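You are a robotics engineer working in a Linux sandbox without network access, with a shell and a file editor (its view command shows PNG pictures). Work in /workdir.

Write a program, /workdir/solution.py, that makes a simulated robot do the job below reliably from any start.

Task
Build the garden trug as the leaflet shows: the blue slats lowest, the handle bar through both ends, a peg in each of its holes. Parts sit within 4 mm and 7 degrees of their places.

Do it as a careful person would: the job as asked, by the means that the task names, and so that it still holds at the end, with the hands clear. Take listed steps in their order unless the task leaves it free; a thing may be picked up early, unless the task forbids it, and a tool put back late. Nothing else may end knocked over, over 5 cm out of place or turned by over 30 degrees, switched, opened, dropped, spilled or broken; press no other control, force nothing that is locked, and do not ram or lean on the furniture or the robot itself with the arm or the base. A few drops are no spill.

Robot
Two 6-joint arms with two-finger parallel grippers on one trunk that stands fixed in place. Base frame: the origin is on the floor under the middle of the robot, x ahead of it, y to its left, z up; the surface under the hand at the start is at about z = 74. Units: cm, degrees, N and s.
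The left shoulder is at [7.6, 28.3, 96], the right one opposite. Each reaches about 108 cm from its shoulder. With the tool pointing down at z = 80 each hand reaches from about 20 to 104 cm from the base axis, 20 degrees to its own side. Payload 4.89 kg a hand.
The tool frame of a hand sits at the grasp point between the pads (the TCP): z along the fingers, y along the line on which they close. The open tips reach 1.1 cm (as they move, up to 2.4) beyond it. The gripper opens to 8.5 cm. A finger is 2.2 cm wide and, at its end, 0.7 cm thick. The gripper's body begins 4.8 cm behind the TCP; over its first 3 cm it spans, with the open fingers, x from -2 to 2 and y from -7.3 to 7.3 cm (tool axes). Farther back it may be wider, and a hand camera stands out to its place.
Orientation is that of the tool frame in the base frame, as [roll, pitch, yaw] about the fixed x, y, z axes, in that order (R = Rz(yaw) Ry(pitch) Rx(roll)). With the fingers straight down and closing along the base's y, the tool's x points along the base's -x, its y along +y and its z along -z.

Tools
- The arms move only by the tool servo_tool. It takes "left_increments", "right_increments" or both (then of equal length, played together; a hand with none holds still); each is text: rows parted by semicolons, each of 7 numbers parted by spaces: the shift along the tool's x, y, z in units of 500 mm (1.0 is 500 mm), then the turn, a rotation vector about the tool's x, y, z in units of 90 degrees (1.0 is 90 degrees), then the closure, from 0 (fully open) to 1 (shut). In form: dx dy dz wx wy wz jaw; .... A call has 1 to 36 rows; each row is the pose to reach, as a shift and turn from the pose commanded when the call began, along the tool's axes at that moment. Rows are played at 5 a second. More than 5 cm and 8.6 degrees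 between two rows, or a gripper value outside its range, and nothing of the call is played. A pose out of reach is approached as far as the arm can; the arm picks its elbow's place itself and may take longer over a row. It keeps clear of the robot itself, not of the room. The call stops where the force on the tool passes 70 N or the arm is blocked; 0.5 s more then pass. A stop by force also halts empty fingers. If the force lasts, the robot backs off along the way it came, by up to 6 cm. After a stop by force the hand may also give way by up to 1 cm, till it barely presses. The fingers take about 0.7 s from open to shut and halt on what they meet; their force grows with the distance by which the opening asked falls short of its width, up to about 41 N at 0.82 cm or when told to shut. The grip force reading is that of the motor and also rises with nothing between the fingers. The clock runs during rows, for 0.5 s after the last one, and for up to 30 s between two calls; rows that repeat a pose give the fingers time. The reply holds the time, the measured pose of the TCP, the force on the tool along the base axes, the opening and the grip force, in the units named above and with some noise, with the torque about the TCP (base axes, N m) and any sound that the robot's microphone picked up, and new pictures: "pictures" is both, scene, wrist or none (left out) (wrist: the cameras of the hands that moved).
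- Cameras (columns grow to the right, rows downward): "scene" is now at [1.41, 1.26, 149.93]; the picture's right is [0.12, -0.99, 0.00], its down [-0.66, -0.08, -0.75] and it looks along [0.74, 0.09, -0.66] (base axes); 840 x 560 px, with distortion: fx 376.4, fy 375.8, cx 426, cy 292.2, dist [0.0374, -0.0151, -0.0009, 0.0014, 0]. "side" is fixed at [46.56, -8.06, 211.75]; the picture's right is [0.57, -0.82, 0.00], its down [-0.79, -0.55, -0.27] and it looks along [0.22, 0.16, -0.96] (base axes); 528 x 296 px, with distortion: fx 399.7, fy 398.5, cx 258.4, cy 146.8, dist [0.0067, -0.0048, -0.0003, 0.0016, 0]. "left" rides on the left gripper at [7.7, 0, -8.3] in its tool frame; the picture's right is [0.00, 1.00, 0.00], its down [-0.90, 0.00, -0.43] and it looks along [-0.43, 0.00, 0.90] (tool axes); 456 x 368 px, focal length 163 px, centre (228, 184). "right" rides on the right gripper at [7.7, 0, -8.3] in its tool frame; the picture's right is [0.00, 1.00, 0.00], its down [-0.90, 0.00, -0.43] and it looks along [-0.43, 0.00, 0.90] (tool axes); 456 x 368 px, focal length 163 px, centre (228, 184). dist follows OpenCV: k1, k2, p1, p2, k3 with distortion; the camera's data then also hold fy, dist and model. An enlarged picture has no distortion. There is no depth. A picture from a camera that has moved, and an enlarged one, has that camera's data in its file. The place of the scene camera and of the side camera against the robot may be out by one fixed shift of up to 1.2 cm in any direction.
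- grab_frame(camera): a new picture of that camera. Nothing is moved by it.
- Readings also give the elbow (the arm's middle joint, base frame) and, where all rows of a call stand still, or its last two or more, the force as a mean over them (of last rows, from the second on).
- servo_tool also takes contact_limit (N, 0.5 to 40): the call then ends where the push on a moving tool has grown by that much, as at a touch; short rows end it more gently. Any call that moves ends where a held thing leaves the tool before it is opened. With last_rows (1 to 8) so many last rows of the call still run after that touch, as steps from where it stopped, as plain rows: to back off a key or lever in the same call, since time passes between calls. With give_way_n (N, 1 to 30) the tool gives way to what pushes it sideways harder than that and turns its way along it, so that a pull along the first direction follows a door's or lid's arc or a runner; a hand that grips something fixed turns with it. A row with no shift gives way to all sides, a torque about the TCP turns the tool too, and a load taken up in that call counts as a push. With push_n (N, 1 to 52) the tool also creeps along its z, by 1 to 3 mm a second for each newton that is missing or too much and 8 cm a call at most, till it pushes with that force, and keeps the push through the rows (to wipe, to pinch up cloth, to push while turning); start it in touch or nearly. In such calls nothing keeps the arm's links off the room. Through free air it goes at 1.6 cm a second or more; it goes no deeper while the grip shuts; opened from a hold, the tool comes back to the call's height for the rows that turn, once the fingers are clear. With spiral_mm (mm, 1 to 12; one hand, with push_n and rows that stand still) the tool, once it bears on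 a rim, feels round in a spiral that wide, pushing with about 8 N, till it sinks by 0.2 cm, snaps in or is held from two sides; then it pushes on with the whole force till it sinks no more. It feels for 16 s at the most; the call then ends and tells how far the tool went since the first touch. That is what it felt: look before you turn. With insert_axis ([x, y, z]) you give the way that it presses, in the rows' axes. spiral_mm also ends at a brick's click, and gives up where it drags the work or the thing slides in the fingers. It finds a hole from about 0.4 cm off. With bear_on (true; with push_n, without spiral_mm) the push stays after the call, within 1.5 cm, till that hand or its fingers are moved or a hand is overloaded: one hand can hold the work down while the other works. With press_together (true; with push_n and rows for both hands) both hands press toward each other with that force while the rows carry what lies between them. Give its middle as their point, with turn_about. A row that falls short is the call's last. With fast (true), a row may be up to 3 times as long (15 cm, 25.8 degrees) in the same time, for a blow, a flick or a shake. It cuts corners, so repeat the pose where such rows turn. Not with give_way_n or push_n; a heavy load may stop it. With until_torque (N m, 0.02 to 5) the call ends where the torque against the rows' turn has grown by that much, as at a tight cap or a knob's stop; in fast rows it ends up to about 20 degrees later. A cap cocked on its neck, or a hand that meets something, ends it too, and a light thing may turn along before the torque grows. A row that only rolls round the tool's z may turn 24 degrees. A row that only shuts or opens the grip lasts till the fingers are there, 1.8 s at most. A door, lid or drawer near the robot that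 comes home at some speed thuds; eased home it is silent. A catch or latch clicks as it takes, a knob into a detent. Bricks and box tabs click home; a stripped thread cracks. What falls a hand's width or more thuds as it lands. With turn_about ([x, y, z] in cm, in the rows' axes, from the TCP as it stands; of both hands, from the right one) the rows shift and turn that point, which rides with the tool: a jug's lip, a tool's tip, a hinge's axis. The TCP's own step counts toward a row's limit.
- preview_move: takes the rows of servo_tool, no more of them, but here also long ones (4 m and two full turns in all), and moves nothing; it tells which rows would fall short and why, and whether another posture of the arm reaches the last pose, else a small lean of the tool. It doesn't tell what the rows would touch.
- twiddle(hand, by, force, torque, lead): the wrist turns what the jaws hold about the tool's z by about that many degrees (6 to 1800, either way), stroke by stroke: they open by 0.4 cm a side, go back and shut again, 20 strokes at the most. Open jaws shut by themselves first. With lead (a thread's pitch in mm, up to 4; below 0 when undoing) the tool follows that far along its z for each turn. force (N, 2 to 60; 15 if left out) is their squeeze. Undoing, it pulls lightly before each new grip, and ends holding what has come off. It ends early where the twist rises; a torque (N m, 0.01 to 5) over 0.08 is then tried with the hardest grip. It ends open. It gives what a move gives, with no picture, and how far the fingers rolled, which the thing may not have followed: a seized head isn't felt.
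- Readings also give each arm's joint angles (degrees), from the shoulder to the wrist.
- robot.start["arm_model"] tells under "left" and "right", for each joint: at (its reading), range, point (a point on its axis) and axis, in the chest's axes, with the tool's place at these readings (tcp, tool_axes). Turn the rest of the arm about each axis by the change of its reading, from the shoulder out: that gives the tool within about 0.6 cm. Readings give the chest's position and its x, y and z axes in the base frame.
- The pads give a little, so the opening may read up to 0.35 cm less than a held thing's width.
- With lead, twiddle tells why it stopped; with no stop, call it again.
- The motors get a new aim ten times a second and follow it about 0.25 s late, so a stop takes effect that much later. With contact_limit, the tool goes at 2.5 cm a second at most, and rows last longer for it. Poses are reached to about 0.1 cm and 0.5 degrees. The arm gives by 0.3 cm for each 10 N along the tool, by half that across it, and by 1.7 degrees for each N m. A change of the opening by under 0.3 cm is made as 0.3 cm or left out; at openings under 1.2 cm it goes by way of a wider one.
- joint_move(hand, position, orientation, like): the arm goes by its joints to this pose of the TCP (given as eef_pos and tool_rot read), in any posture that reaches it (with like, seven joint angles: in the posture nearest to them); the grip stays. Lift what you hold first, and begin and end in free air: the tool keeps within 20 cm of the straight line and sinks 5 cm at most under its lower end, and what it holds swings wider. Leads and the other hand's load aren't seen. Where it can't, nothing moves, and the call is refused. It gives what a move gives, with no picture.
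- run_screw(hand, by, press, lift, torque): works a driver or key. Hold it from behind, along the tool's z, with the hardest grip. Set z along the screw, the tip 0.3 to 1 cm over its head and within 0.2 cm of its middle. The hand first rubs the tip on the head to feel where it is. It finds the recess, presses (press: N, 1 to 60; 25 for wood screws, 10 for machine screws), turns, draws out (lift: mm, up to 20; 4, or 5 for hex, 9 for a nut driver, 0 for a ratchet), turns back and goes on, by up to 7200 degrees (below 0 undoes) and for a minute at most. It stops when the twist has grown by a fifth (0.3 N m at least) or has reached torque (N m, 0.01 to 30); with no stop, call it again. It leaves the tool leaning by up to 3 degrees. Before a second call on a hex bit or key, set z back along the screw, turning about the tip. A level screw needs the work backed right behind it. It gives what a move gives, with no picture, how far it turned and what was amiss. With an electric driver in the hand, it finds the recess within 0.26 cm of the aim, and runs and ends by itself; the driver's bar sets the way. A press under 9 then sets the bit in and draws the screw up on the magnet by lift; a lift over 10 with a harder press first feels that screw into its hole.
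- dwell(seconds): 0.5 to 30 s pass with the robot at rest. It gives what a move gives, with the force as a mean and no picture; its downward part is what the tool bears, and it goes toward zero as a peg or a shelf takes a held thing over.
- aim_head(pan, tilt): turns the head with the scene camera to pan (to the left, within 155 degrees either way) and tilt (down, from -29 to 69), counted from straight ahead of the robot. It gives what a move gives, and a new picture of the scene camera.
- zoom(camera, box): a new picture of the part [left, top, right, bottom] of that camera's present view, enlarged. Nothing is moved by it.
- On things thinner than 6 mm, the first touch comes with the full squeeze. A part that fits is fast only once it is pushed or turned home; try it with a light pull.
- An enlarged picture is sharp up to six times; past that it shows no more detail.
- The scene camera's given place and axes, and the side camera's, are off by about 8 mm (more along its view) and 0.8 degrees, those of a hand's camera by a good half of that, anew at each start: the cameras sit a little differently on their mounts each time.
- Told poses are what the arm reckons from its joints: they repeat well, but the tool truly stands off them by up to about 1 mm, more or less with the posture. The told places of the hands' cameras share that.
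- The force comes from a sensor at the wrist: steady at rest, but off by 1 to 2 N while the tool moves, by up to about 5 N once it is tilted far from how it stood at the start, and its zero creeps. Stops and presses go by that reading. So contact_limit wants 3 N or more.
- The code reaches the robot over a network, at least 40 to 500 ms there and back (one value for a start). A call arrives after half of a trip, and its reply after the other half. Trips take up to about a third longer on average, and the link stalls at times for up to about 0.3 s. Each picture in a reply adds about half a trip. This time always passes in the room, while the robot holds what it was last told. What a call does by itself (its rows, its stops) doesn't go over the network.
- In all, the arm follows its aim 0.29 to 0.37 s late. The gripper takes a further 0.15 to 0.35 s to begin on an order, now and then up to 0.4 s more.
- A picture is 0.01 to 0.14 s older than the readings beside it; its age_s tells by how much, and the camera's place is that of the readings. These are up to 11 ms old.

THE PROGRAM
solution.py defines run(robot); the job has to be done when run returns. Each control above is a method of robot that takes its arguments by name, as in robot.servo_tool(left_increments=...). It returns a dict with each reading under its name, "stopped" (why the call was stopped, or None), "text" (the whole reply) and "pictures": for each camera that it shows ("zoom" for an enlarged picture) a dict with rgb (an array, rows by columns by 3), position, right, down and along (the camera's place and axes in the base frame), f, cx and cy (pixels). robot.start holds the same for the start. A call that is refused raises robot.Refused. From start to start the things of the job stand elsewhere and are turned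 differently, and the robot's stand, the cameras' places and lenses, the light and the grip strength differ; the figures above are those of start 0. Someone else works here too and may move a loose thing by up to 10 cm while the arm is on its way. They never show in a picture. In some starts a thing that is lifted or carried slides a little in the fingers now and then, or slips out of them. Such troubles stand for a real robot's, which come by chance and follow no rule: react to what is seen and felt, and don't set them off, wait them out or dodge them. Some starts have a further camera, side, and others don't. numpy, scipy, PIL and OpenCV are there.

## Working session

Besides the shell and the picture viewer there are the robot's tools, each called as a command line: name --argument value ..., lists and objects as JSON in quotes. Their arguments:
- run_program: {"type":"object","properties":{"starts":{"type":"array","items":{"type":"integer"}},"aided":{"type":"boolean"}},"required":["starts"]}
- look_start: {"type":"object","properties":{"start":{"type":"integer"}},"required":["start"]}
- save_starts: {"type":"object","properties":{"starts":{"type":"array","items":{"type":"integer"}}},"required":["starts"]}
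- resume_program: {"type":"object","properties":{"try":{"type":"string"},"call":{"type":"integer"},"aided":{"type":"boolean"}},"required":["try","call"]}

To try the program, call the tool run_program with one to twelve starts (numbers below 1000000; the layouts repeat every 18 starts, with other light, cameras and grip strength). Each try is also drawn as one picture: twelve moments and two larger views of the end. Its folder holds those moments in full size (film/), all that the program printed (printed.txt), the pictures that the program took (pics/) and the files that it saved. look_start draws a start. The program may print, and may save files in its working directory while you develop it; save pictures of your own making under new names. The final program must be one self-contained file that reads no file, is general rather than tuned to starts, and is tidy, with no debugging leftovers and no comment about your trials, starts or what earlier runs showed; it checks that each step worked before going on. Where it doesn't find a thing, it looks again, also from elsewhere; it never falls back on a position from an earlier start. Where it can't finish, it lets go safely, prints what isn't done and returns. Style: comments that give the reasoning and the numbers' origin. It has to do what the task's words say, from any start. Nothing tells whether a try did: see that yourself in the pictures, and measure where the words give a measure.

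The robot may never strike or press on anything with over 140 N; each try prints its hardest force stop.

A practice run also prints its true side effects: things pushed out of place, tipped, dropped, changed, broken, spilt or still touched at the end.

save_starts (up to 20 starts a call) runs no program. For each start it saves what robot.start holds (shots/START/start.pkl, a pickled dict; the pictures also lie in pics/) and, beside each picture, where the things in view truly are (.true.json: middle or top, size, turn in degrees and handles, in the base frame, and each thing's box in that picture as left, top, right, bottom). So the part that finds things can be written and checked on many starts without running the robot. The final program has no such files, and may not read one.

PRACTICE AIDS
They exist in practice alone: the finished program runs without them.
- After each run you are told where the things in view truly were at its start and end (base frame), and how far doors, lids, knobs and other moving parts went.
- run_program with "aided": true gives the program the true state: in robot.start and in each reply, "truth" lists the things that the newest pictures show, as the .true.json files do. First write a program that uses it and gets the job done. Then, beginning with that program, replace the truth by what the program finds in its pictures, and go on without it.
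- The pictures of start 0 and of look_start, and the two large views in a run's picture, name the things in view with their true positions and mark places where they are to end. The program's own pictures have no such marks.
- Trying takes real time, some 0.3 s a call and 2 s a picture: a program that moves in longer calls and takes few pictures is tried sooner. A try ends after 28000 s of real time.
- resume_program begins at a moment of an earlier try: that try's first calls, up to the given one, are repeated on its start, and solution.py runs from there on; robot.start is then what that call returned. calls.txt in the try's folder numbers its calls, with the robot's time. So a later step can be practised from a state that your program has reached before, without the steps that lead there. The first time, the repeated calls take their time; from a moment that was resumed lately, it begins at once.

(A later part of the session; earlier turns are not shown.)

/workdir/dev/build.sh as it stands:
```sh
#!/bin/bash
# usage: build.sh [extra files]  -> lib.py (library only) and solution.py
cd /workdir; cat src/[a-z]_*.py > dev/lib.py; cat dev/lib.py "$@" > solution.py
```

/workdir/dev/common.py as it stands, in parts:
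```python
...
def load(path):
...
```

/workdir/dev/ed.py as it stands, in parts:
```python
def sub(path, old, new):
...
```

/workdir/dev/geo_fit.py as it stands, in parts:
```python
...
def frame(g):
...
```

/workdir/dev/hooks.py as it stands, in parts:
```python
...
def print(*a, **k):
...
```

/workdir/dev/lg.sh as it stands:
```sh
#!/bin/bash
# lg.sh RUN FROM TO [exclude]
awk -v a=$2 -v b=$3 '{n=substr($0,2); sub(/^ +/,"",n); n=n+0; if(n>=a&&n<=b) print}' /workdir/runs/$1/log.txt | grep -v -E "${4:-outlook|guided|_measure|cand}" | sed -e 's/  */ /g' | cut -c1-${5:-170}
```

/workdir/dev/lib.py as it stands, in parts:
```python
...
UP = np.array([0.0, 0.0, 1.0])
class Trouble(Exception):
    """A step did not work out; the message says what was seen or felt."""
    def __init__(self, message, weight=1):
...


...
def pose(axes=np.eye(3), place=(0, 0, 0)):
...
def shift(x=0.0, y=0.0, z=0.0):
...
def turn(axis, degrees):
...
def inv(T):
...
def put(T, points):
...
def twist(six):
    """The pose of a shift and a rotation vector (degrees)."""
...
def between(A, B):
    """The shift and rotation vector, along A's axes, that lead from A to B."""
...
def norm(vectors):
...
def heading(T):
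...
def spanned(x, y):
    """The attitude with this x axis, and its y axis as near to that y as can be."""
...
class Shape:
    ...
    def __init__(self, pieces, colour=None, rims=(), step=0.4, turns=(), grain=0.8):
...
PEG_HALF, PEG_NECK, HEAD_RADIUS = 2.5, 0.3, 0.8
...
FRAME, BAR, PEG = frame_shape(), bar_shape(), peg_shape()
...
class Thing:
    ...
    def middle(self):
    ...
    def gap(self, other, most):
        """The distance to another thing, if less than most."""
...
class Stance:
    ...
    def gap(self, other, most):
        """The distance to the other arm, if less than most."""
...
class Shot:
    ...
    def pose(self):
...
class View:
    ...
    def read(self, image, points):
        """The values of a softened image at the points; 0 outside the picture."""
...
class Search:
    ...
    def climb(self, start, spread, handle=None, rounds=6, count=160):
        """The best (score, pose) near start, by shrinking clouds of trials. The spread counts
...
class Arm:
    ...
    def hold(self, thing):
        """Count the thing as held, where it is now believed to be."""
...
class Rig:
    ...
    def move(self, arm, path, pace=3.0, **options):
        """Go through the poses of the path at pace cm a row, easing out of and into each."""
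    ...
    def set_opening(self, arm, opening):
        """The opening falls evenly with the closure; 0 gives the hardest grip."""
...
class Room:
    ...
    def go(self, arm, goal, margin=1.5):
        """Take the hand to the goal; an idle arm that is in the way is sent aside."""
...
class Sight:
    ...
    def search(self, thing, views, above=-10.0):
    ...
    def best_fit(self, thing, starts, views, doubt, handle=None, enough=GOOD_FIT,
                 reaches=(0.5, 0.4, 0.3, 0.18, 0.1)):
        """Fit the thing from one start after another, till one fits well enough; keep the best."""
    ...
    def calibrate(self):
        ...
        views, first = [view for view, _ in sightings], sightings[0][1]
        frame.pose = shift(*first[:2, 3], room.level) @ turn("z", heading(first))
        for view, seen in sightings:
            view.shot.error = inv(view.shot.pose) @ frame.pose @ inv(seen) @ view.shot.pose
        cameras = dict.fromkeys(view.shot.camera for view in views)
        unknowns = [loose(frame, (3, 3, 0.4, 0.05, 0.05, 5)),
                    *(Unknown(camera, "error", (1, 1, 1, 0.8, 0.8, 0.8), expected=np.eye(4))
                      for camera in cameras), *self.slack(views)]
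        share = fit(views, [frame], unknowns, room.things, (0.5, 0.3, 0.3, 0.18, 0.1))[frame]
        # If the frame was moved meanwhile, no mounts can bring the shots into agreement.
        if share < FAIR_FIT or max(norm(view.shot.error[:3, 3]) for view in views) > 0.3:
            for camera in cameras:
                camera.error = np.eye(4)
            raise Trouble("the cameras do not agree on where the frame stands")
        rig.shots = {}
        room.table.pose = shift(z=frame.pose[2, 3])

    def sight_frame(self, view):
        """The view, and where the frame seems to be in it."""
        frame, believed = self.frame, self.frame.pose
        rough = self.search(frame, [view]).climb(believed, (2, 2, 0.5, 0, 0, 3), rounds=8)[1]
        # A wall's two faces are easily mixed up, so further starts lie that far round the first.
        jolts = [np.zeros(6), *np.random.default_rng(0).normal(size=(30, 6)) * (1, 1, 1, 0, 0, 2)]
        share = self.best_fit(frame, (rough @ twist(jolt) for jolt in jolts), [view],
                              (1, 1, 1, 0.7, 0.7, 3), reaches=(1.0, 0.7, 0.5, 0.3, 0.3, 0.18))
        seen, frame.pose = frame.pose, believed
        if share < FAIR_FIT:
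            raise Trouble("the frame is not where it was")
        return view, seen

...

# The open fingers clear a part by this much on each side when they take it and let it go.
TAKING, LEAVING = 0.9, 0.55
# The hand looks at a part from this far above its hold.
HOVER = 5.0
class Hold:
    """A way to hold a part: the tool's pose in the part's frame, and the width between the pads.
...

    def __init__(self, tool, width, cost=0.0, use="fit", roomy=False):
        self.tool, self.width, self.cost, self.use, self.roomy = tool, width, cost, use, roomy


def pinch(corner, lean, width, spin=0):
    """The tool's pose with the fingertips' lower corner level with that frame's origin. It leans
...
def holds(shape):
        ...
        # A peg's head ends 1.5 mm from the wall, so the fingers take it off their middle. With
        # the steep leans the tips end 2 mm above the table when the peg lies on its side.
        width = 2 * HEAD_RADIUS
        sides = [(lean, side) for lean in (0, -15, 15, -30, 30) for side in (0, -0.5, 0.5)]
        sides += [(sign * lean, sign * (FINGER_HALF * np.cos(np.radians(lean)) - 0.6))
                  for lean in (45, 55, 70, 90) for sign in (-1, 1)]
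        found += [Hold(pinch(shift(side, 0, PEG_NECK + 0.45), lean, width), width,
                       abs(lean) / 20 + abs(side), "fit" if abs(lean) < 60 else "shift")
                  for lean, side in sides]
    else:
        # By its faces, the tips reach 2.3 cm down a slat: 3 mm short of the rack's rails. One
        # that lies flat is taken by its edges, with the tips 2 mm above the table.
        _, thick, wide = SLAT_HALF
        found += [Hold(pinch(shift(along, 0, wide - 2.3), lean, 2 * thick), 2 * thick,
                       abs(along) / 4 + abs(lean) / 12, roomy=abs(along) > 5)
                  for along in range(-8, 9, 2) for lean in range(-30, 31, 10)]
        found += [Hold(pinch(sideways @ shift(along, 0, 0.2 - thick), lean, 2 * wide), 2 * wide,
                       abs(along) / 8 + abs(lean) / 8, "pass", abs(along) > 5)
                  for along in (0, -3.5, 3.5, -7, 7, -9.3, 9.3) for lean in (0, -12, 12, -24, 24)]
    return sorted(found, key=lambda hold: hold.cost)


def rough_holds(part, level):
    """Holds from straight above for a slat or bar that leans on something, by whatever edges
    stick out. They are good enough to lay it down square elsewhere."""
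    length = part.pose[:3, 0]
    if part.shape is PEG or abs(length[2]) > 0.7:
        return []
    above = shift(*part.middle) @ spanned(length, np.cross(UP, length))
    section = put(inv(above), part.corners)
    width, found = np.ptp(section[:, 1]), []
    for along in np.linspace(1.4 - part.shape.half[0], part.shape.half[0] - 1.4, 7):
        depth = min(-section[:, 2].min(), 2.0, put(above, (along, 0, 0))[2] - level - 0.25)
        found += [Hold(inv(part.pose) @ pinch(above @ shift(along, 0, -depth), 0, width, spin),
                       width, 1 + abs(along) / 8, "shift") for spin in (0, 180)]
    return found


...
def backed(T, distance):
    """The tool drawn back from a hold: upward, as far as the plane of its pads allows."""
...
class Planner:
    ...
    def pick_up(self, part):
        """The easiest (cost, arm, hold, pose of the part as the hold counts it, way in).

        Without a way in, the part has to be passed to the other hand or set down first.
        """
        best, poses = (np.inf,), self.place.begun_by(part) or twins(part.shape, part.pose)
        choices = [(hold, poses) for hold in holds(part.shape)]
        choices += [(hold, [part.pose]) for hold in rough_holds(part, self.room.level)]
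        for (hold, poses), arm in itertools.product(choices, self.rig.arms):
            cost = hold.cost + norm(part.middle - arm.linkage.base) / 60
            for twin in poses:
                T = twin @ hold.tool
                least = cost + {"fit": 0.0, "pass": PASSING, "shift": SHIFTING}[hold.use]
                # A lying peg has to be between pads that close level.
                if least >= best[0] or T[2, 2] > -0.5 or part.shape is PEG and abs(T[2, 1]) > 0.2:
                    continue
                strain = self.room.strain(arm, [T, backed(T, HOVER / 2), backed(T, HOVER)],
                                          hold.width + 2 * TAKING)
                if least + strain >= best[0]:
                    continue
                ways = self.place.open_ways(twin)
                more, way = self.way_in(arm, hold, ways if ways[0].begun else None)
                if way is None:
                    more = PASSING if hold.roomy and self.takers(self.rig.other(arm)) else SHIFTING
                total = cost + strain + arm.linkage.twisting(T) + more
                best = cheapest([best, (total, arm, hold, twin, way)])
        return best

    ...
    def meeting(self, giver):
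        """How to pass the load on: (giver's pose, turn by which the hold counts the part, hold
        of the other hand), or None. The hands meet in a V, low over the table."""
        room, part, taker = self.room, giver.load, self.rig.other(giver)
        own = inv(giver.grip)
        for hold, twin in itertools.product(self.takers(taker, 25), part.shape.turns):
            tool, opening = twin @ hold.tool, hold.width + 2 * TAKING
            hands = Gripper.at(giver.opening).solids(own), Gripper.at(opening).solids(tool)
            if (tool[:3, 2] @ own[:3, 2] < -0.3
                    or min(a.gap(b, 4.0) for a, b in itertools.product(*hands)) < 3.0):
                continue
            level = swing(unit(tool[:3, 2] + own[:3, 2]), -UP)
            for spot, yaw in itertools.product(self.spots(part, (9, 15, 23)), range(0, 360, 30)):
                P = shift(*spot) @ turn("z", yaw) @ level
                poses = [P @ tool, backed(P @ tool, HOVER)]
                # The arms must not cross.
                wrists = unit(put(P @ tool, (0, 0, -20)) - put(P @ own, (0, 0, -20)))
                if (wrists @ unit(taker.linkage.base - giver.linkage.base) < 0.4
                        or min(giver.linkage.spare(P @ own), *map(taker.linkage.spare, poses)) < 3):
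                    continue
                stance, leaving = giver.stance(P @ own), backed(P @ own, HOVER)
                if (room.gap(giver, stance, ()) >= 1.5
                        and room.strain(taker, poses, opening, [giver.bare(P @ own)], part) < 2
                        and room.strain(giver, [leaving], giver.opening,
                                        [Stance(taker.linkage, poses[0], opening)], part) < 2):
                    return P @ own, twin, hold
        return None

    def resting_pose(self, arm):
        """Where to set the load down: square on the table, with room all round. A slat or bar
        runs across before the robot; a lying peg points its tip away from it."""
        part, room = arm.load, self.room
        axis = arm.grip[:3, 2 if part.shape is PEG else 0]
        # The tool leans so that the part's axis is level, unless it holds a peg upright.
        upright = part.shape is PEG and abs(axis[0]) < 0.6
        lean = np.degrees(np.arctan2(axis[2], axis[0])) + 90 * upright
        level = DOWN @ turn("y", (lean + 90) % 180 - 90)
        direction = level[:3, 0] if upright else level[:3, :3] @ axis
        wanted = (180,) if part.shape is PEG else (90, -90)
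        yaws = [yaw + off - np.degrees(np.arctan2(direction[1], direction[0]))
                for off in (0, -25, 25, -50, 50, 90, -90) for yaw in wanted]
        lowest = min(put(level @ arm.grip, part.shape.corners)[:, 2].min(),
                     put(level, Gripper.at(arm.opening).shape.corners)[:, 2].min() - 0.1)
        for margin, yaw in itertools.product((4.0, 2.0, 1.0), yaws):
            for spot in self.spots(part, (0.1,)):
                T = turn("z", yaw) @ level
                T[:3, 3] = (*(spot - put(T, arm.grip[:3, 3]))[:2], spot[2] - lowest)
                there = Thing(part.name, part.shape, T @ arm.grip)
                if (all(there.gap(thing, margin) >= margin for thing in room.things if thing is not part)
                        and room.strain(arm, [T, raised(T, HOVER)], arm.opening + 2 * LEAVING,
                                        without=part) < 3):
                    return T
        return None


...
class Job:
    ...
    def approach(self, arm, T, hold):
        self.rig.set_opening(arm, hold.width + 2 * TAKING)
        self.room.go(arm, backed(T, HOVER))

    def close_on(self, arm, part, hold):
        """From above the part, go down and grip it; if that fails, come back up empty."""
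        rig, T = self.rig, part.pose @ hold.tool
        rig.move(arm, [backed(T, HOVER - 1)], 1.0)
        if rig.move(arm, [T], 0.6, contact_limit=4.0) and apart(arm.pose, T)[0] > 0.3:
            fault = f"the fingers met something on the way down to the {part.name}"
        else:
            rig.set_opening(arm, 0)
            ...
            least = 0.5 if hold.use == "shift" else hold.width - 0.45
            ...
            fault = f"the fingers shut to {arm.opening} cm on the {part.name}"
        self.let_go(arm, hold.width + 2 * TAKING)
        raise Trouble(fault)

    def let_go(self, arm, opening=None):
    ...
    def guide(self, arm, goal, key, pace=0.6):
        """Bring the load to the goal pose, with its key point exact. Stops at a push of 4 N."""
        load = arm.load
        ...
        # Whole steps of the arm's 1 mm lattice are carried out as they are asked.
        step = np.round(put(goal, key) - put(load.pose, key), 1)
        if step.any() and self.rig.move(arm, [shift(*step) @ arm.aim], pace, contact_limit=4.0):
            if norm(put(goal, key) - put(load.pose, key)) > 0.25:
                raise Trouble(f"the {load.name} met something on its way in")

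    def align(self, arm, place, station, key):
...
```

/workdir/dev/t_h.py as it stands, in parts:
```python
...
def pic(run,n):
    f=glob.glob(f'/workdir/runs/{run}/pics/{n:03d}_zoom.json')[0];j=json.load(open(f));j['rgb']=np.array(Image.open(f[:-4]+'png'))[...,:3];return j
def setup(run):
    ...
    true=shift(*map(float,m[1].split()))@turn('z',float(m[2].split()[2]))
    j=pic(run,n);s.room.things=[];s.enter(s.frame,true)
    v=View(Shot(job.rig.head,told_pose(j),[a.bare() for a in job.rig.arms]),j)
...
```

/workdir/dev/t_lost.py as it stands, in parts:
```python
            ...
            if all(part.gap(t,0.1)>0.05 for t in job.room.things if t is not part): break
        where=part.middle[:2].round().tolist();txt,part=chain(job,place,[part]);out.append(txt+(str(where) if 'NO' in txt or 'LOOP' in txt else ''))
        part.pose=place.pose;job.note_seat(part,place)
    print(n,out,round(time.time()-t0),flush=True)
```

```bash
cd /workdir/dev; ls ../runs/012_start15/pics | head -40 | tr '\n' ' '; cat ../runs/012_start15/pics/00[23]_zoom.json | head -c 700;  sed -n 1,27p ../runs/012_start15/calls.txt | tr '\n' ';'
```

```text
000_left.json 000_left.png 000_right.json 000_right.png 000_scene.json 000_scene.png 000_side.json 000_side.png 004_scene.json 004_scene.png 005_zoom.json 005_zoom.png 008_zoom.json 008_zoom.png 009_zoom.json 009_zoom.png 012_zoom.json 012_zoom.png 015_zoom.json 015_zoom.png 018_zoom.json 018_zoom.png 022_zoom.json 022_zoom.png 023_zoom.json 023_zoom.png 026_zoom.json 026_zoom.png 029_zoom.json 029_zoom.png 032_zoom.json 032_zoom.png 035_zoom.json 035_zoom.png 036_scene.json 036_scene.png 037_zoom.json 037_zoom.png 038_zoom.json 038_zoom.png 1 3.0 s servo_tool;2 6.2 s servo_tool;3 7.6 s aim_head;4 8.2 s zoom;5 13.9 s servo_tool;6 14.2 s zoom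;7 14.8 s zoom;8 18.9 s servo_tool;9 19.3 s zoom;10 25.3 s servo_tool;11 25.7 s zoom;12 31.3 s servo_tool;13 31.7 s zoom;14 36.1 s servo_tool;15 41.2 s servo_tool;16 41.6 s zoom;17 42.2 s zoom;18 47.6 s servo_tool;19 48.0 s zoom;20 56.2 s servo_tool;21 56.6 s zoom;22 61.8 s servo_tool;23 62.2 s zoom;24 69.3 s servo_tool;25 69.7 s zoom;26 73.6 s aim_head;27 74.3 s zoom;cat: '../runs/012_start15/pics/00[23]_zoom.json': No such file or directory
```

```bash
cd /workdir/dev; cat ../runs/012_start15/pics/035_zoom.json | head -c 500; echo; python3 - <<'E'
s=open('t_h.py').read()
s=s.replace("j=pic(run,n);","n=max(int(f.split('/')[-1][:3]) for f in glob.glob(f'/workdir/runs/{run}/pics/*_scene.json'))-1;j=pic(run,n);")
s=s.replace("[...,:3];return j","[...,:3];j={k:np.array(v) if isinstance(v,list) else v for k,v in j.items()};return j")
open('t_h.py','w').write(s)
E
(python3 t_h.py 012_start15 012_start13 012_start11 012_start1 011_start7 > /tmp/r1 & python3 t_h.py 012_start3 012_start8 012_start10 012_start12 010_start18 > /tmp/r2; wait) 2>&1 | tail -5; cat /tmp/r1 /tmp/r2 | sed -e 's/np.float64//g' -e 's/array//g'
```

```text
{"position": [1.35, 1.15, 149.81], "right": [0.1152, -0.9933, 0.0], "down": [-0.6667, -0.0774, -0.7413], "along": [0.7364, 0.0854, -0.6712], "f": 1960.1, "cx": 429.0, "cy": 349.7, "age_s": 0.047}
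012_start15 ((0.88), ([-0.03,  0.46,  0.4 , -0.29, -0.23, -0.45])) ((0.88), ([-0.03,  0.46,  0.4 , -0.29, -0.23, -0.45])) 1
012_start13 ((0.91), ([-0.49,  0.92,  2.18,  0.06,  0.38,  0.1 ])) ((0.91), ([-0.49,  0.92,  2.18,  0.06,  0.38,  0.1 ])) 7
012_start11 ((0.88), ([ 0.37,  0.44, -1.94, -0.16, -0.26, -0.38])) ((0.89), ([ 0.54,  0.24, -1.86, -0.24, -0.33, -0.51])) 10
012_start1 ((0.91), ([-0.66, -0.14,  0.18, -0.34, -0.85,  0.64])) ((0.91), ([-0.66, -0.14,  0.18, -0.34, -0.85,  0.64])) 7
011_start7 ((0.96), ([ 1.21,  0.37,  1.46,  0.95,  1.17, -0.28])) ((0.96), ([ 1.21,  0.37,  1.46,  0.95,  1.17, -0.28])) 10
012_start3 ((0.85), ([-0.51,  1.18, -0.45,  0.22,  0.64,  0.04])) ((0.85), ([-0.51,  1.18, -0.45,  0.22,  0.64,  0.04])) 9
012_start8 ((0.92), ([-0.05,  0.35,  0.54,  0.88,  0.08, -0.43])) ((0.92), ([-0.05,  0.35,  0.54,  0.88,  0.08, -0.43])) 12
012_start10 ((0.82), ([ 0.16,  1.37, -0.68,  0.24,  0.71, -0.4 ])) ((0.82), ([ 0.16,  1.37, -0.68,  0.24,  0.71, -0.4 ])) 11
012_start12 ((0.91), ([ 0.43,  0.44, -0.33,  0.61, -0.46,  0.38])) ((0.91), ([ 0.43,  0.44, -0.33,  0.61, -0.46,  0.38])) 12
010_start18 ((0.88), ([ 1.37,  1.36, -0.65,  0.37,  0.53,  0.53])) ((0.89), ([ 1.33,  1.67, -0.62,  0.53,  0.55,  0.56])) 10
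```

```bash
cd /workdir/dev; cat > t_i.py <<'E'
from t_h import *
for run in sys.argv[1:]:
    job,v,true=setup(run);s=job.sight;frame=s.frame
    rough=s.search(frame,[v]).climb(true,(2,2,0.5,0,0,3),rounds=8)[1]
    for sig,reaches in (((1,1,1,0,0,2),(1.0,0.7,0.5,0.3,0.3,0.18)),((.5,.5,.5,0,0,1),(0.5,0.3,0.3,0.18)),((.5,.5,.5,0,0,1),(0.3,0.3,0.3,0.18,.18)),((.3,.3,.3,0,0,.6),(0.3,0.3,0.18,0.18))):
        res=[];t0=time.time()
        for jolt in np.random.default_rng(0).normal(size=(30, 6)) * sig:
            sh=s.best_fit(frame,[rough@twist(jolt)],[v],(1,1,1,.7,.7,3),reaches=reaches)
            res.append((round(sh,2),between(np.eye(4),inv(v.shot.pose)@true@inv(frame.pose)@v.shot.pose)[1].round(1)))
        print(run,sorted(res)[::-1][:8],round(time.time()-t0,1),flush=True)
E
(python3 t_i.py 012_start15 012_start13 > /tmp/r1 & python3 t_i.py 012_start3 012_start10  > /tmp/r2; wait) 2>&1 | tail -5; cat /tmp/r1 /tmp/r2 | sed -e 's/np.float64//g' -e 's/array//g' -e 's/[()]//g'
```

```text
012_start15 [0.88, 0.5, 0.76, 4.5, 0.76, 4.5, 0.76, 4.4, 0.76, 4.4, 0.64, -0.4, 0.62, 0.4, 0.62, -2.0] 2.2
012_start15 [0.76, 4.5, 0.76, 4.4, 0.76, 4.3, 0.76, 4.2, 0.75, 2.6, 0.75, 2.4, 0.75, 2.4, 0.74, 3.9] 1.2
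012_start15 [0.88, 0.4, 0.88, 0.4, 0.77, 4.5, 0.77, 1.9, 0.74, 1.0, 0.72, 3.7, 0.69, 2.8, 0.68, 4.1] 1.8
012_start15 [0.89, 0.4, 0.88, 0.4, 0.88, 0.4, 0.88, 0.4, 0.88, 0.4, 0.86, 0.8, 0.86, 0.7, 0.79, 1.8] 1.5
012_start13 [0.91, 0.9, 0.91, 0.9, 0.91, 0.9, 0.91, 0.9, 0.91, 0.9, 0.91, 0.9, 0.7, -0.3, 0.56, -0.5] 2.4
012_start13 [0.93, 1.4, 0.91, 0.9, 0.91, 0.9, 0.91, 0.8, 0.9, 0.9, 0.9, 0.9, 0.71, -0.1, 0.66, 0.2] 1.5
012_start13 [0.89, 0.5, 0.68, 0.2, 0.66, -0.9, 0.6, -0.3, 0.6, -1.7, 0.6, -2.4, 0.58, 1.1, 0.58, -2.9] 2.0
012_start13 [0.89, 0.5, 0.77, 0.3, 0.74, 0.4, 0.74, 0.1, 0.71, -0.2, 0.62, -2.2, 0.61, -1.8, 0.61, -2.2] 1.5
012_start3 [0.85, 1.2, 0.85, 1.2, 0.85, 1.2, 0.85, 1.2, 0.85, 1.2, 0.84, 1.2, 0.84, 1.1, 0.84, 1.1] 2.1
012_start3 [0.85, 1.9, 0.85, 1.3, 0.85, 1.2, 0.85, 0.8, 0.84, 1.2, 0.83, 1.1, 0.83, 1.1, 0.83, 1.1] 1.3
012_start3 [0.9, 0.7, 0.9, 0.7, 0.89, 0.8, 0.88, 0.8, 0.86, 2.1, 0.86, 0.8, 0.84, 2.3, 0.83, 1.3] 1.9
012_start3 [0.9, 0.8, 0.89, 0.8, 0.89, 0.8, 0.89, 0.8, 0.88, 0.8, 0.88, 0.8, 0.88, 0.8, 0.88, 0.8] 1.6
012_start10 [0.82, 1.4, 0.82, 1.4, 0.82, 1.4, 0.82, 1.4, 0.82, 1.4, 0.82, 1.4, 0.81, 1.4, 0.81, 1.4] 2.4
012_start10 [0.82, 1.4, 0.82, 1.4, 0.82, 1.4, 0.82, 1.4, 0.82, 1.4, 0.82, 1.4, 0.82, 1.4, 0.82, 1.3] 1.4
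012_start10 [0.84, 0.6, 0.81, 1.0, 0.8, 1.1, 0.8, 1.0, 0.8, 1.0, 0.75, 0.3, 0.74, 0.9, 0.73, 1.0] 2.0
012_start10 [0.82, 1.0, 0.81, 1.1, 0.81, 1.0, 0.81, 1.0, 0.8, 1.1, 0.8, 1.1, 0.8, 1.0, 0.8, 1.0] 1.5
```

```bash
cd /workdir; dev/lg.sh 012_start4 316 362 'outlook|_measure|cand|lack' 150 | sed -e 's/stopped in row.*//'; dev/lg.sh 012_start15 275 375 'outlook|_measure|cand|lack|guided|measured' 170
```

```text
[318 815s] fit o037_confirm.jpg bar 0.99 d0.09 [56.83 7.36 74.94] rpy[-0.9 0.1 67.6]
[321 823s] took left 1.99 [0.8 1. 0.2]
[322 826s] route left [[63.0, 28.0, 91.0], [74.0, 60.0, 91.0], [74.0, 60.0, 91.0]] cpu 1.1
[327 841s] measured [28.04 0.01 0.15] F [-0.3 -0.5 -0.7] w 1.99
[329 846s] guided [-0.05 0.05 0.01 0.18 -0.1 0.11] [-0.8 0. -1.3]
[332 846s] measured [28.26 -0.05 0.02] F [-0.8 0. -1.3] w 1.99
[334 850s] guided [ 0.07 -0.07 0.11 -0.15 0.55 0.14] [-0.9 -0.2 -1.2]
[337 862s] STOP servo_tool 
[337 862s] >>> Trouble: the bar met something on its way in.
[342 864s] measured [ 7.71 -0.02 0.05] F [-1.6 -0.6 2.6] w 1.99
[344 869s] guided [ 0.02 0.01 -0.1 -0.08 0.45 0.26] [-0.9 0.2 -0.2]
[347 869s] measured [ 8.5 0.01 -0.03] F [-0.9 0.2 -0.2] w 1.99
[347 869s] guided [ 0.01 -0.01 -0.03 -0.07 0.04 0.28] [-0.9 0.2 -0.2]
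[348 873s] guided [ 0.01 0.01 -0.05 -0.07 -0.06 0.28] [-0.3 1. -1.1]
[351 873s] measured [ 5.4 -0.02 -0.05] F [-0.3 1. -1.1] w 1.99
[353 877s] guided [ 0.01 0.02 0.01 -0.02 0.1 0.32] [-0.1 0.1 -1.2]
[355 882s] guided [ 0.01 0.04 -0.04 0.08 -0.2 -0.26] [-0.6 0.1 0.2]
[358 882s] measured [ 0.02 -0.04 -0.02] F [-0.6 0.1 0.2] w 1.99
[358 882s] guided [-0.02 0.04 -0.02 -0.02 -0.07 -0.12] [-0.6 0.1 0.2]
[278 643s] fit o061_confirm.jpg peg 0.96 d0.62 [63.8 -3.08 76.46] rpy[ 0. 0. -35.9]
[281 652s] took left 1.57 [-0.4 0.3 -0.3]
[282 655s] route left [[63.0, 7.0, 85.0], [75.0, 25.0, 103.0], [79.0, 24.0, 98.0]] cpu 0.9
[283 661s] TEXT heard: thud
[283 661s] lose peg [72.79 20.75 95.32] rpy[ 1.5 -0.1 -84.1]
[284 663s] >>> Trouble: the peg slipped out of the left hand.
[300 712s] RECOGNISE peg [72.79 20.75] [70.16 17.97 74.77] rpy[-90.2 -20.8 14.6] o062_recognise.jpg cpu 2.8
[300 712s] plan peg [70.16 17.97 74.77] -> [79.4 23.94 89.42] inf cpu 0.1
[300 712s] plan peg [93.54 0.18 76.57] -> [79.4 23.94 89.42] 5.63 left fit [-1.68 0. 3.34] rpy[180. 30. 180.] direct cpu 2.0
[302 725s] route left None cpu 9.9
[307 746s] fit o063_confirm.jpg peg 0.98 d0.13 [93.48 0.18 76.51] rpy[ -0. -0.6 -75. ]
[310 755s] took left 1.6 [-1.4 1.5 1.4]
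[311 758s] route left [[85.0, 25.0, 98.0], [79.0, 26.0, 98.0]] cpu 0.4
[315 764s] best_fit find_in_hand peg 0.71 [79.16 24.06 94.18] rpy[ 1.8 0.9 -90. ] o064_find_in_hand.jpg cpu 1.2
[320 771s] best_fit find_in_hand peg 0.68 [79.29 23.96 94.56] rpy[ 2.1 0.3 -89.9] o066_find_in_hand.jpg cpu 1.3
[325 778s] best_fit find_in_hand peg 0.73 [79.39 23.95 92.6 ] rpy[ 1.8 0.2 -90.3] o068_find_in_hand.jpg cpu 1.4
[331 787s] best_fit find_in_hand peg 0.72 [79.37 23.96 91.35] rpy[ 1.5 0.3 -90.3] o070_find_in_hand.jpg cpu 1.4
[339 801s] fit o072_confirm.jpg peg 0.97 d0.13 [79.4 23.66 89.52] rpy[ 1.1 -0.1 -90.3]
[339 801s] SEATED peg [-0.11 -0.01 0.04 0.43 0.15 0. ]
[343 808s] fit o073_confirm.jpg peg 0.69 d0.34 [69.86 17.91 74.77] rpy[-90.2 -20.8 15.4]
[343 808s] plan peg [69.86 17.91 74.77] -> [79.4 -2.04 89.43] inf cpu 0.1
[343 808s] lose peg [69.86 17.91 74.77] rpy[-90.2 -20.8 15.4]
[343 808s] >>> Trouble: no hand can get at the peg.
[357 850s] RECOGNISE peg [69.86 17.91] [70.22 17.98 74.64] rpy[-89.9 -20.3 14.7] o074_recognise.jpg cpu 4.4
[357 850s] plan peg [70.22 17.98 74.64] -> [79.38 -2.04 89.4 ] 9.76 left fit [-1.68 0. 3.34] rpy[180. 30. 180.] direct cpu 0.2
[363 870s] fit o075_confirm.jpg peg 0.87 d0.11 [70.16 17.9 74.65] rpy[ 5.9 89.9 111. ]
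[366 879s] took left 1.6 [-2.5 1.4 2.2]
[367 882s] route left [[64.0, 13.0, 85.0], [69.0, 2.0, 98.0], [78.0, -4.0, 99.0], [78.0, -4.0, 98.0]] cpu 0.9
[372 893s] best_fit find_in_hand peg 0.76 [79.04 -2.12 94.76] rpy[-1.4 -2.9 60.1] o076_find_in_hand.jpg cpu 1.2
```

```bash
cd /workdir/dev; cat > /tmp/e6.py <<'E'
from ed import *
sub('f','''        share = self.best_fit(frame, (rough @ twist(jolt) for jolt in jolts), [view],
                              (1, 1, 1, 0.7, 0.7, 3), reaches=(1.0, 0.7, 0.5, 0.3, 0.3, 0.18))
''','''        doubt = (1, 1, 1, 0.7, 0.7, 3)
        self.best_fit(frame, (rough @ twist(jolt) for jolt in jolts), [view], doubt,
                      reaches=(1.0, 0.7, 0.5, 0.3, 0.3, 0.18))
        # So wide a search may end on shadows or on things nearby; a narrow one does not.
        rough = shift(*frame.middle) @ turn("z", heading(frame.pose)) @ shift(*-FRAME.middle)
        share = self.best_fit(frame, (rough @ twist(0.3 * jolt) for jolt in jolts), [view], doubt,
                              enough=0.93, reaches=(0.3, 0.3, 0.18, 0.18))
''')
sub('f','''unknowns, room.things, (0.5, 0.3, 0.3, 0.18, 0.1))[frame]''','''unknowns, room.things, (0.18, 0.18, 0.18, 0.1))[frame]''')
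sub('h','''        step = np.round(put(goal, key) - put(load.pose, key), 1)
        if step.any() and self.rig.move(arm, [shift(*step) @ arm.aim], pace, contact_limit=4.0):
            if norm(put(goal, key) - put(load.pose, key)) > 0.25:
                raise Trouble(f"the {load.name} met something on its way in")
''','''        for limit in (4.0, 7.0):
            step = np.round(put(goal, key) - put(load.pose, key), 1)
            if not (step.any() and self.rig.move(arm, [shift(*step) @ arm.aim], pace, contact_limit=limit)
                    and norm(put(goal, key) - put(load.pose, key)) > 0.25):
                return
        raise Trouble(f"the {load.name} met something on its way in")
''')
sub('h','''        """Bring the load to the goal pose, with its key point exact. Stops at a push of 4 N."""''','''        """Bring the load to the goal pose, with its key point exact. A chamfer that shifts the
        frame into line may stop the first push; the second is a little firmer."""''')
# tight holds
sub('g','''# The open fingers clear a part by this much on each side when they take it and let it go.
TAKING, LEAVING = 0.9, 0.55''','''# The open fingers clear a part by this much on each side when they take it, when they take it
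# in a tight spot, and when they let it go.
TAKING, TIGHT, LEAVING = 0.9, 0.35, 0.55''')
sub('g','''    def __init__(self, tool, width, cost=0.0, use="fit", roomy=False):
        self.tool, self.width, self.cost, self.use, self.roomy = tool, width, cost, use, roomy
''','''    def __init__(self, tool, width, cost=0.0, use="fit", roomy=False, play=TAKING):
        self.tool, self.width, self.cost, self.use, self.roomy = tool, width, cost, use, roomy
        self.opening = width + 2 * play

    def tight(self):
        return Hold(self.tool, self.width, self.cost + 4, self.use, self.roomy, TIGHT)
''')
sub('g','''                  for lean, side in sides]
''','''                  for lean, side in sides]
        # One that lies along a wall can still be taken by its two ends.
        crosswise = spanned(np.eye(3)[1], UP) @ shift(z=0.2 - HEAD_RADIUS)
        found += [Hold(pinch(crosswise, lean, 2 * PEG_HALF, spin), 2 * PEG_HALF, 5, "shift")
                  for lean in (0, -20, 20) for spin in (0, 180)]
''')
sub('g','''    return sorted(found, key=lambda hold: hold.cost)''','''    return sorted(found + [hold.tight() for hold in found], key=lambda hold: hold.cost)''')
sub('g','''                       width, 1 + abs(along) / 8, "shift") for spin in (0, 180)]
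    return found''','''                       width, 1 + abs(along) / 8, "shift") for spin in (0, 180)]
    return found + [hold.tight() for hold in found]''')
sub('g','''T[2, 2] > -0.5 or part''','''T[2, 2] > -0.4 or part''')
sub('g','''[T, backed(T, HOVER / 2), backed(T, HOVER)],
                                          hold.width + 2 * TAKING)''','''[T, backed(T, HOVER / 2), backed(T, HOVER)], hold.opening)''')
sub('g','''twin @ hold.tool, hold.width + 2 * TAKING''','''twin @ hold.tool, hold.opening''')
sub('h','''set_opening(arm, hold.width + 2 * TAKING)''','''set_opening(arm, hold.opening)''')
sub('h','''self.let_go(arm, hold.width + 2 * TAKING)''','''self.let_go(arm, hold.opening)''')
sub('g','''        upright = part.shape is PEG and abs(axis[0]) < 0.6
        lean = np.degrees(np.arctan2(axis[2], axis[0])) + 90 * upright
''','''        upright = part.shape is PEG and abs(axis[2]) > 0.8
        lean = np.degrees(np.arctan2(axis[2], axis[0])) * (abs(axis[1]) < 0.7) + 90 * upright
''')
E
PYTHONPATH=. python3 /tmp/e6.py; ./build.sh; (python3 t_lost.py 1 0 1 2 3 4 5 6 7 8 > /tmp/r1 & python3 t_lost.py 2 9 10 11 12 13 14 15 16 17 > /tmp/r2; wait) 2>&1 | tail -5; cat /tmp/r1 /tmp/r2 | tr -d "'"
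```

```text
0 [22l>rest>12r>pass, 16l>pass, 22l>rest>12r>pass, 12r>pass, 11l>pass, NOPICK[90.0, -7.0], NOPICK[90.0, 6.0]] 5
1 [20l>rest>11r>pass, 13r>pass, 23l>rest>11r>pass, 14r>pass, 11l>pass, 25r>rest>8l, 25l>rest>6l] 6
2 [27l>rest>11r>pass, 12r>pass, 12l>pass, NOPICK[61.0, 12.0], 12l>pass, 25l>rest>5l, 13r] 5
3 [20l>rest>11r>pass, 15l>pass, 22l>rest>11r>pass, 16r>pass, 11r>pass, 10r, 6l] 5
4 [13l>rest>12l>pass, 12r>pass, 18l>pass, 12r>pass, 10l>pass, NOPICK[75.0, 32.0], 7r] 4
5 [21l>rest>12r>pass, NOPICK[70.0, 15.0], 23l>rest>12r>pass, NOPICK[70.0, 16.0], 14l>pass, 7r, 7l] 4
6 [24l>rest>12r>pass, 15r>rest>12r>pass, 22l>rest>12r>pass, 12r>pass, 12l>pass, NOPICK[89.0, 11.0], 30r>rest>6r] 6
7 [12l>pass, 13r>pass, 12l>pass, 12r>pass, 11l>pass, 32l>rest>5l, 27r>rest>6r] 5
8 [12l>pass, 12r>pass, 12l>pass, 12r>pass, 11l>pass, 6l, 6l] 3
9 [21l>rest>12r>rest>12r>rest>LOOP[84.0, 48.0], NOPICK[84.0, 13.0], NOPICK[102.0, 40.0], 23l>rest>12r>pass, 21l>rest>11r>pass, 8r, NOPICK[85.0, -5.0]] 4
10 [14r>pass, 12l>pass, 21l>rest>12r>pass, 12l>pass, 11r>pass, NOPICK[75.0, -12.0], 25r>rest>6l] 4
11 [23l>rest>12r>pass, NOPICK[77.0, 21.0], 23l>rest>12r>pass, NOPICK[94.0, -0.0], 11l>pass, NOPICK[84.0, 9.0], 6l] 3
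12 [20l>rest>11r>pass, 12r>pass, 12l>pass, 12r>pass, 12l>pass, 24l>rest>5l, NOPICK[84.0, 13.0]] 4
13 [20l>rest>12r>pass, 12r>pass, 21l>rest>12r>pass, 15r>pass, 11l>pass, 7l, 25r>rest>6r] 5
14 [21l>rest>12r>pass, 16r>pass, NOPICK[96.0, 26.0], 14r>pass, 11l>pass, 25l>rest>6l, 26r>rest>6r] 6
15 [14l>rest>12l>rest>12l>rest>LOOP[91.0, 15.0], 14r>pass, 12l>pass, 13r>pass, 11l>pass, 6l, 27l>rest>6r] 4
16 [20l>rest>11r>pass, 20l>rest>11l>pass, 22l>rest>11r>pass, 12r>pass, 12l>pass, 9r, NOPICK[72.0, -2.0]] 6
17 [16r>pass, 26r>pass, 20l>rest>12l>pass, 13r>pass, 11r>pass, 13r, 6l] 4
```

```bash
cd /workdir/dev; python3 - <<'E'
s=open('t_lost.py').read()
s=s.replace("where=part.middle[:2].round().tolist();","where=part.middle[:2].round().tolist()+[(t.name,round(float(part.gap(t,4)),1),int((np.degrees(np.arctan2(*part.pose[1::-1,2 if part.shape is PEG else 0]))-heading(t.pose))%180)) for t in job.room.things if t is not part and part.gap(t,4)<4];")
s=s.replace("print(n,out,","print(n,[o for o in out if 'NO' in o or 'LOOP' in o],")
open('t_lost.py','w').write(s)
E
(python3 t_lost.py 1 0 1 2 3 4 5 6 7 8 > /tmp/r1 & python3 t_lost.py 2 9 10 11 12 13 14 15 16 17 > /tmp/r2; wait) 2>&1 | tail -5; cat /tmp/r1 /tmp/r2 | tr -d "'\"" | grep -v '\[\]'
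```

```text
0 [NOPICK[90.0, -7.0, (rack, 1.0, 62)], NOPICK[90.0, 6.0, (frame, 1.6, 139), (blue slat, 3.0, 139), (leaflet, 2.7, 137)]] 4
2 [NOPICK[61.0, 12.0, (frame, 1.9, 172), (blue slat, 2.8, 172), (bar, 0.1, 2), (block, 1.9, 170)]] 4
4 [NOPICK[75.0, 32.0, (frame, 0.5, 65), (blue slat, 2.1, 65)]] 3
5 [NOPICK[70.0, 15.0, (frame, 1.0, 178), (peg, 3.4, 45)], NOPICK[70.0, 16.0, (frame, 0.4, 2), (blue slat, 1.3, 2)]] 4
6 [NOPICK[89.0, 11.0, (frame, 1.4, 99), (blue slat, 2.2, 99), (peg, 3.9, 47), (leaflet, 2.8, 99)]] 5
9 [21l>rest>12r>rest>12r>rest>LOOP[84.0, 48.0, (rack, 1.4, 2)], NOPICK[84.0, 13.0, (frame, 0.1, 179), (rack, 3.1, 6), (peg, 2.3, 45), (block, 2.7, 6)], NOPICK[102.0, 40.0, (frame, 3.9, 170), (rack, 4.0, 177), (leaflet, 0.5, 177)], NOPICK[85.0, -5.0, (rack, 1.2, 155), (block, 1.2, 155)]] 3
10 [NOPICK[75.0, -12.0, (rack, 0.6, 47), (block, 0.5, 47)]] 4
11 [NOPICK[77.0, 21.0, (frame, 0.2, 2), (peg, 1.3, 127), (peg, 1.8, 105)], NOPICK[94.0, -0.0, (frame, 1.0, 177), (blue slat, 2.1, 177), (rack, 1.0, 178), (leaflet, 2.9, 178)], NOPICK[84.0, 9.0, (frame, 0.1, 108), (blue slat, 3.6, 108), (blue slat, 3.2, 108), (rack, 3.0, 109), (rack, 3.5, 109)]] 3
12 [NOPICK[84.0, 13.0, (frame, 1.1, 92), (blue slat, 1.9, 92), (leaflet, 3.2, 92)]] 4
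14 [NOPICK[96.0, 26.0, (frame, 0.2, 4), (blue slat, 1.3, 4), (leaflet, 0.6, 173)]] 5
15 [14l>rest>12l>rest>12l>rest>LOOP[91.0, 15.0, (frame, 0.1, 162), (plain slat, 2.5, 162), (leaflet, 4.0, 162)]] 4
16 [NOPICK[72.0, -2.0, (block, 1.0, 161)]] 5
```

```bash
cd /workdir; ls; wc -l src/*.py solution.py; cat dev/build.sh; ls runs | tail -5
```

```text
dev
pics
runs
shots
solution.py
src
start0
tmp
   332 src/a_geometry.py
   155 src/b_body.py
   445 src/c_vision.py
   149 src/d_arms.py
   194 src/e_room.py
   326 src/f_sight.py
   313 src/g_plan.py
   312 src/h_job.py
  2226 solution.py
  4452 total
#!/bin/bash
# usage: build.sh [extra files]  -> lib.py (library only) and solution.py
cd /workdir; cat src/[a-z]_*.py > dev/lib.py; cat dev/lib.py "$@" > solution.py
012_start14
012_start15
012_start3
012_start4
012_start8
```

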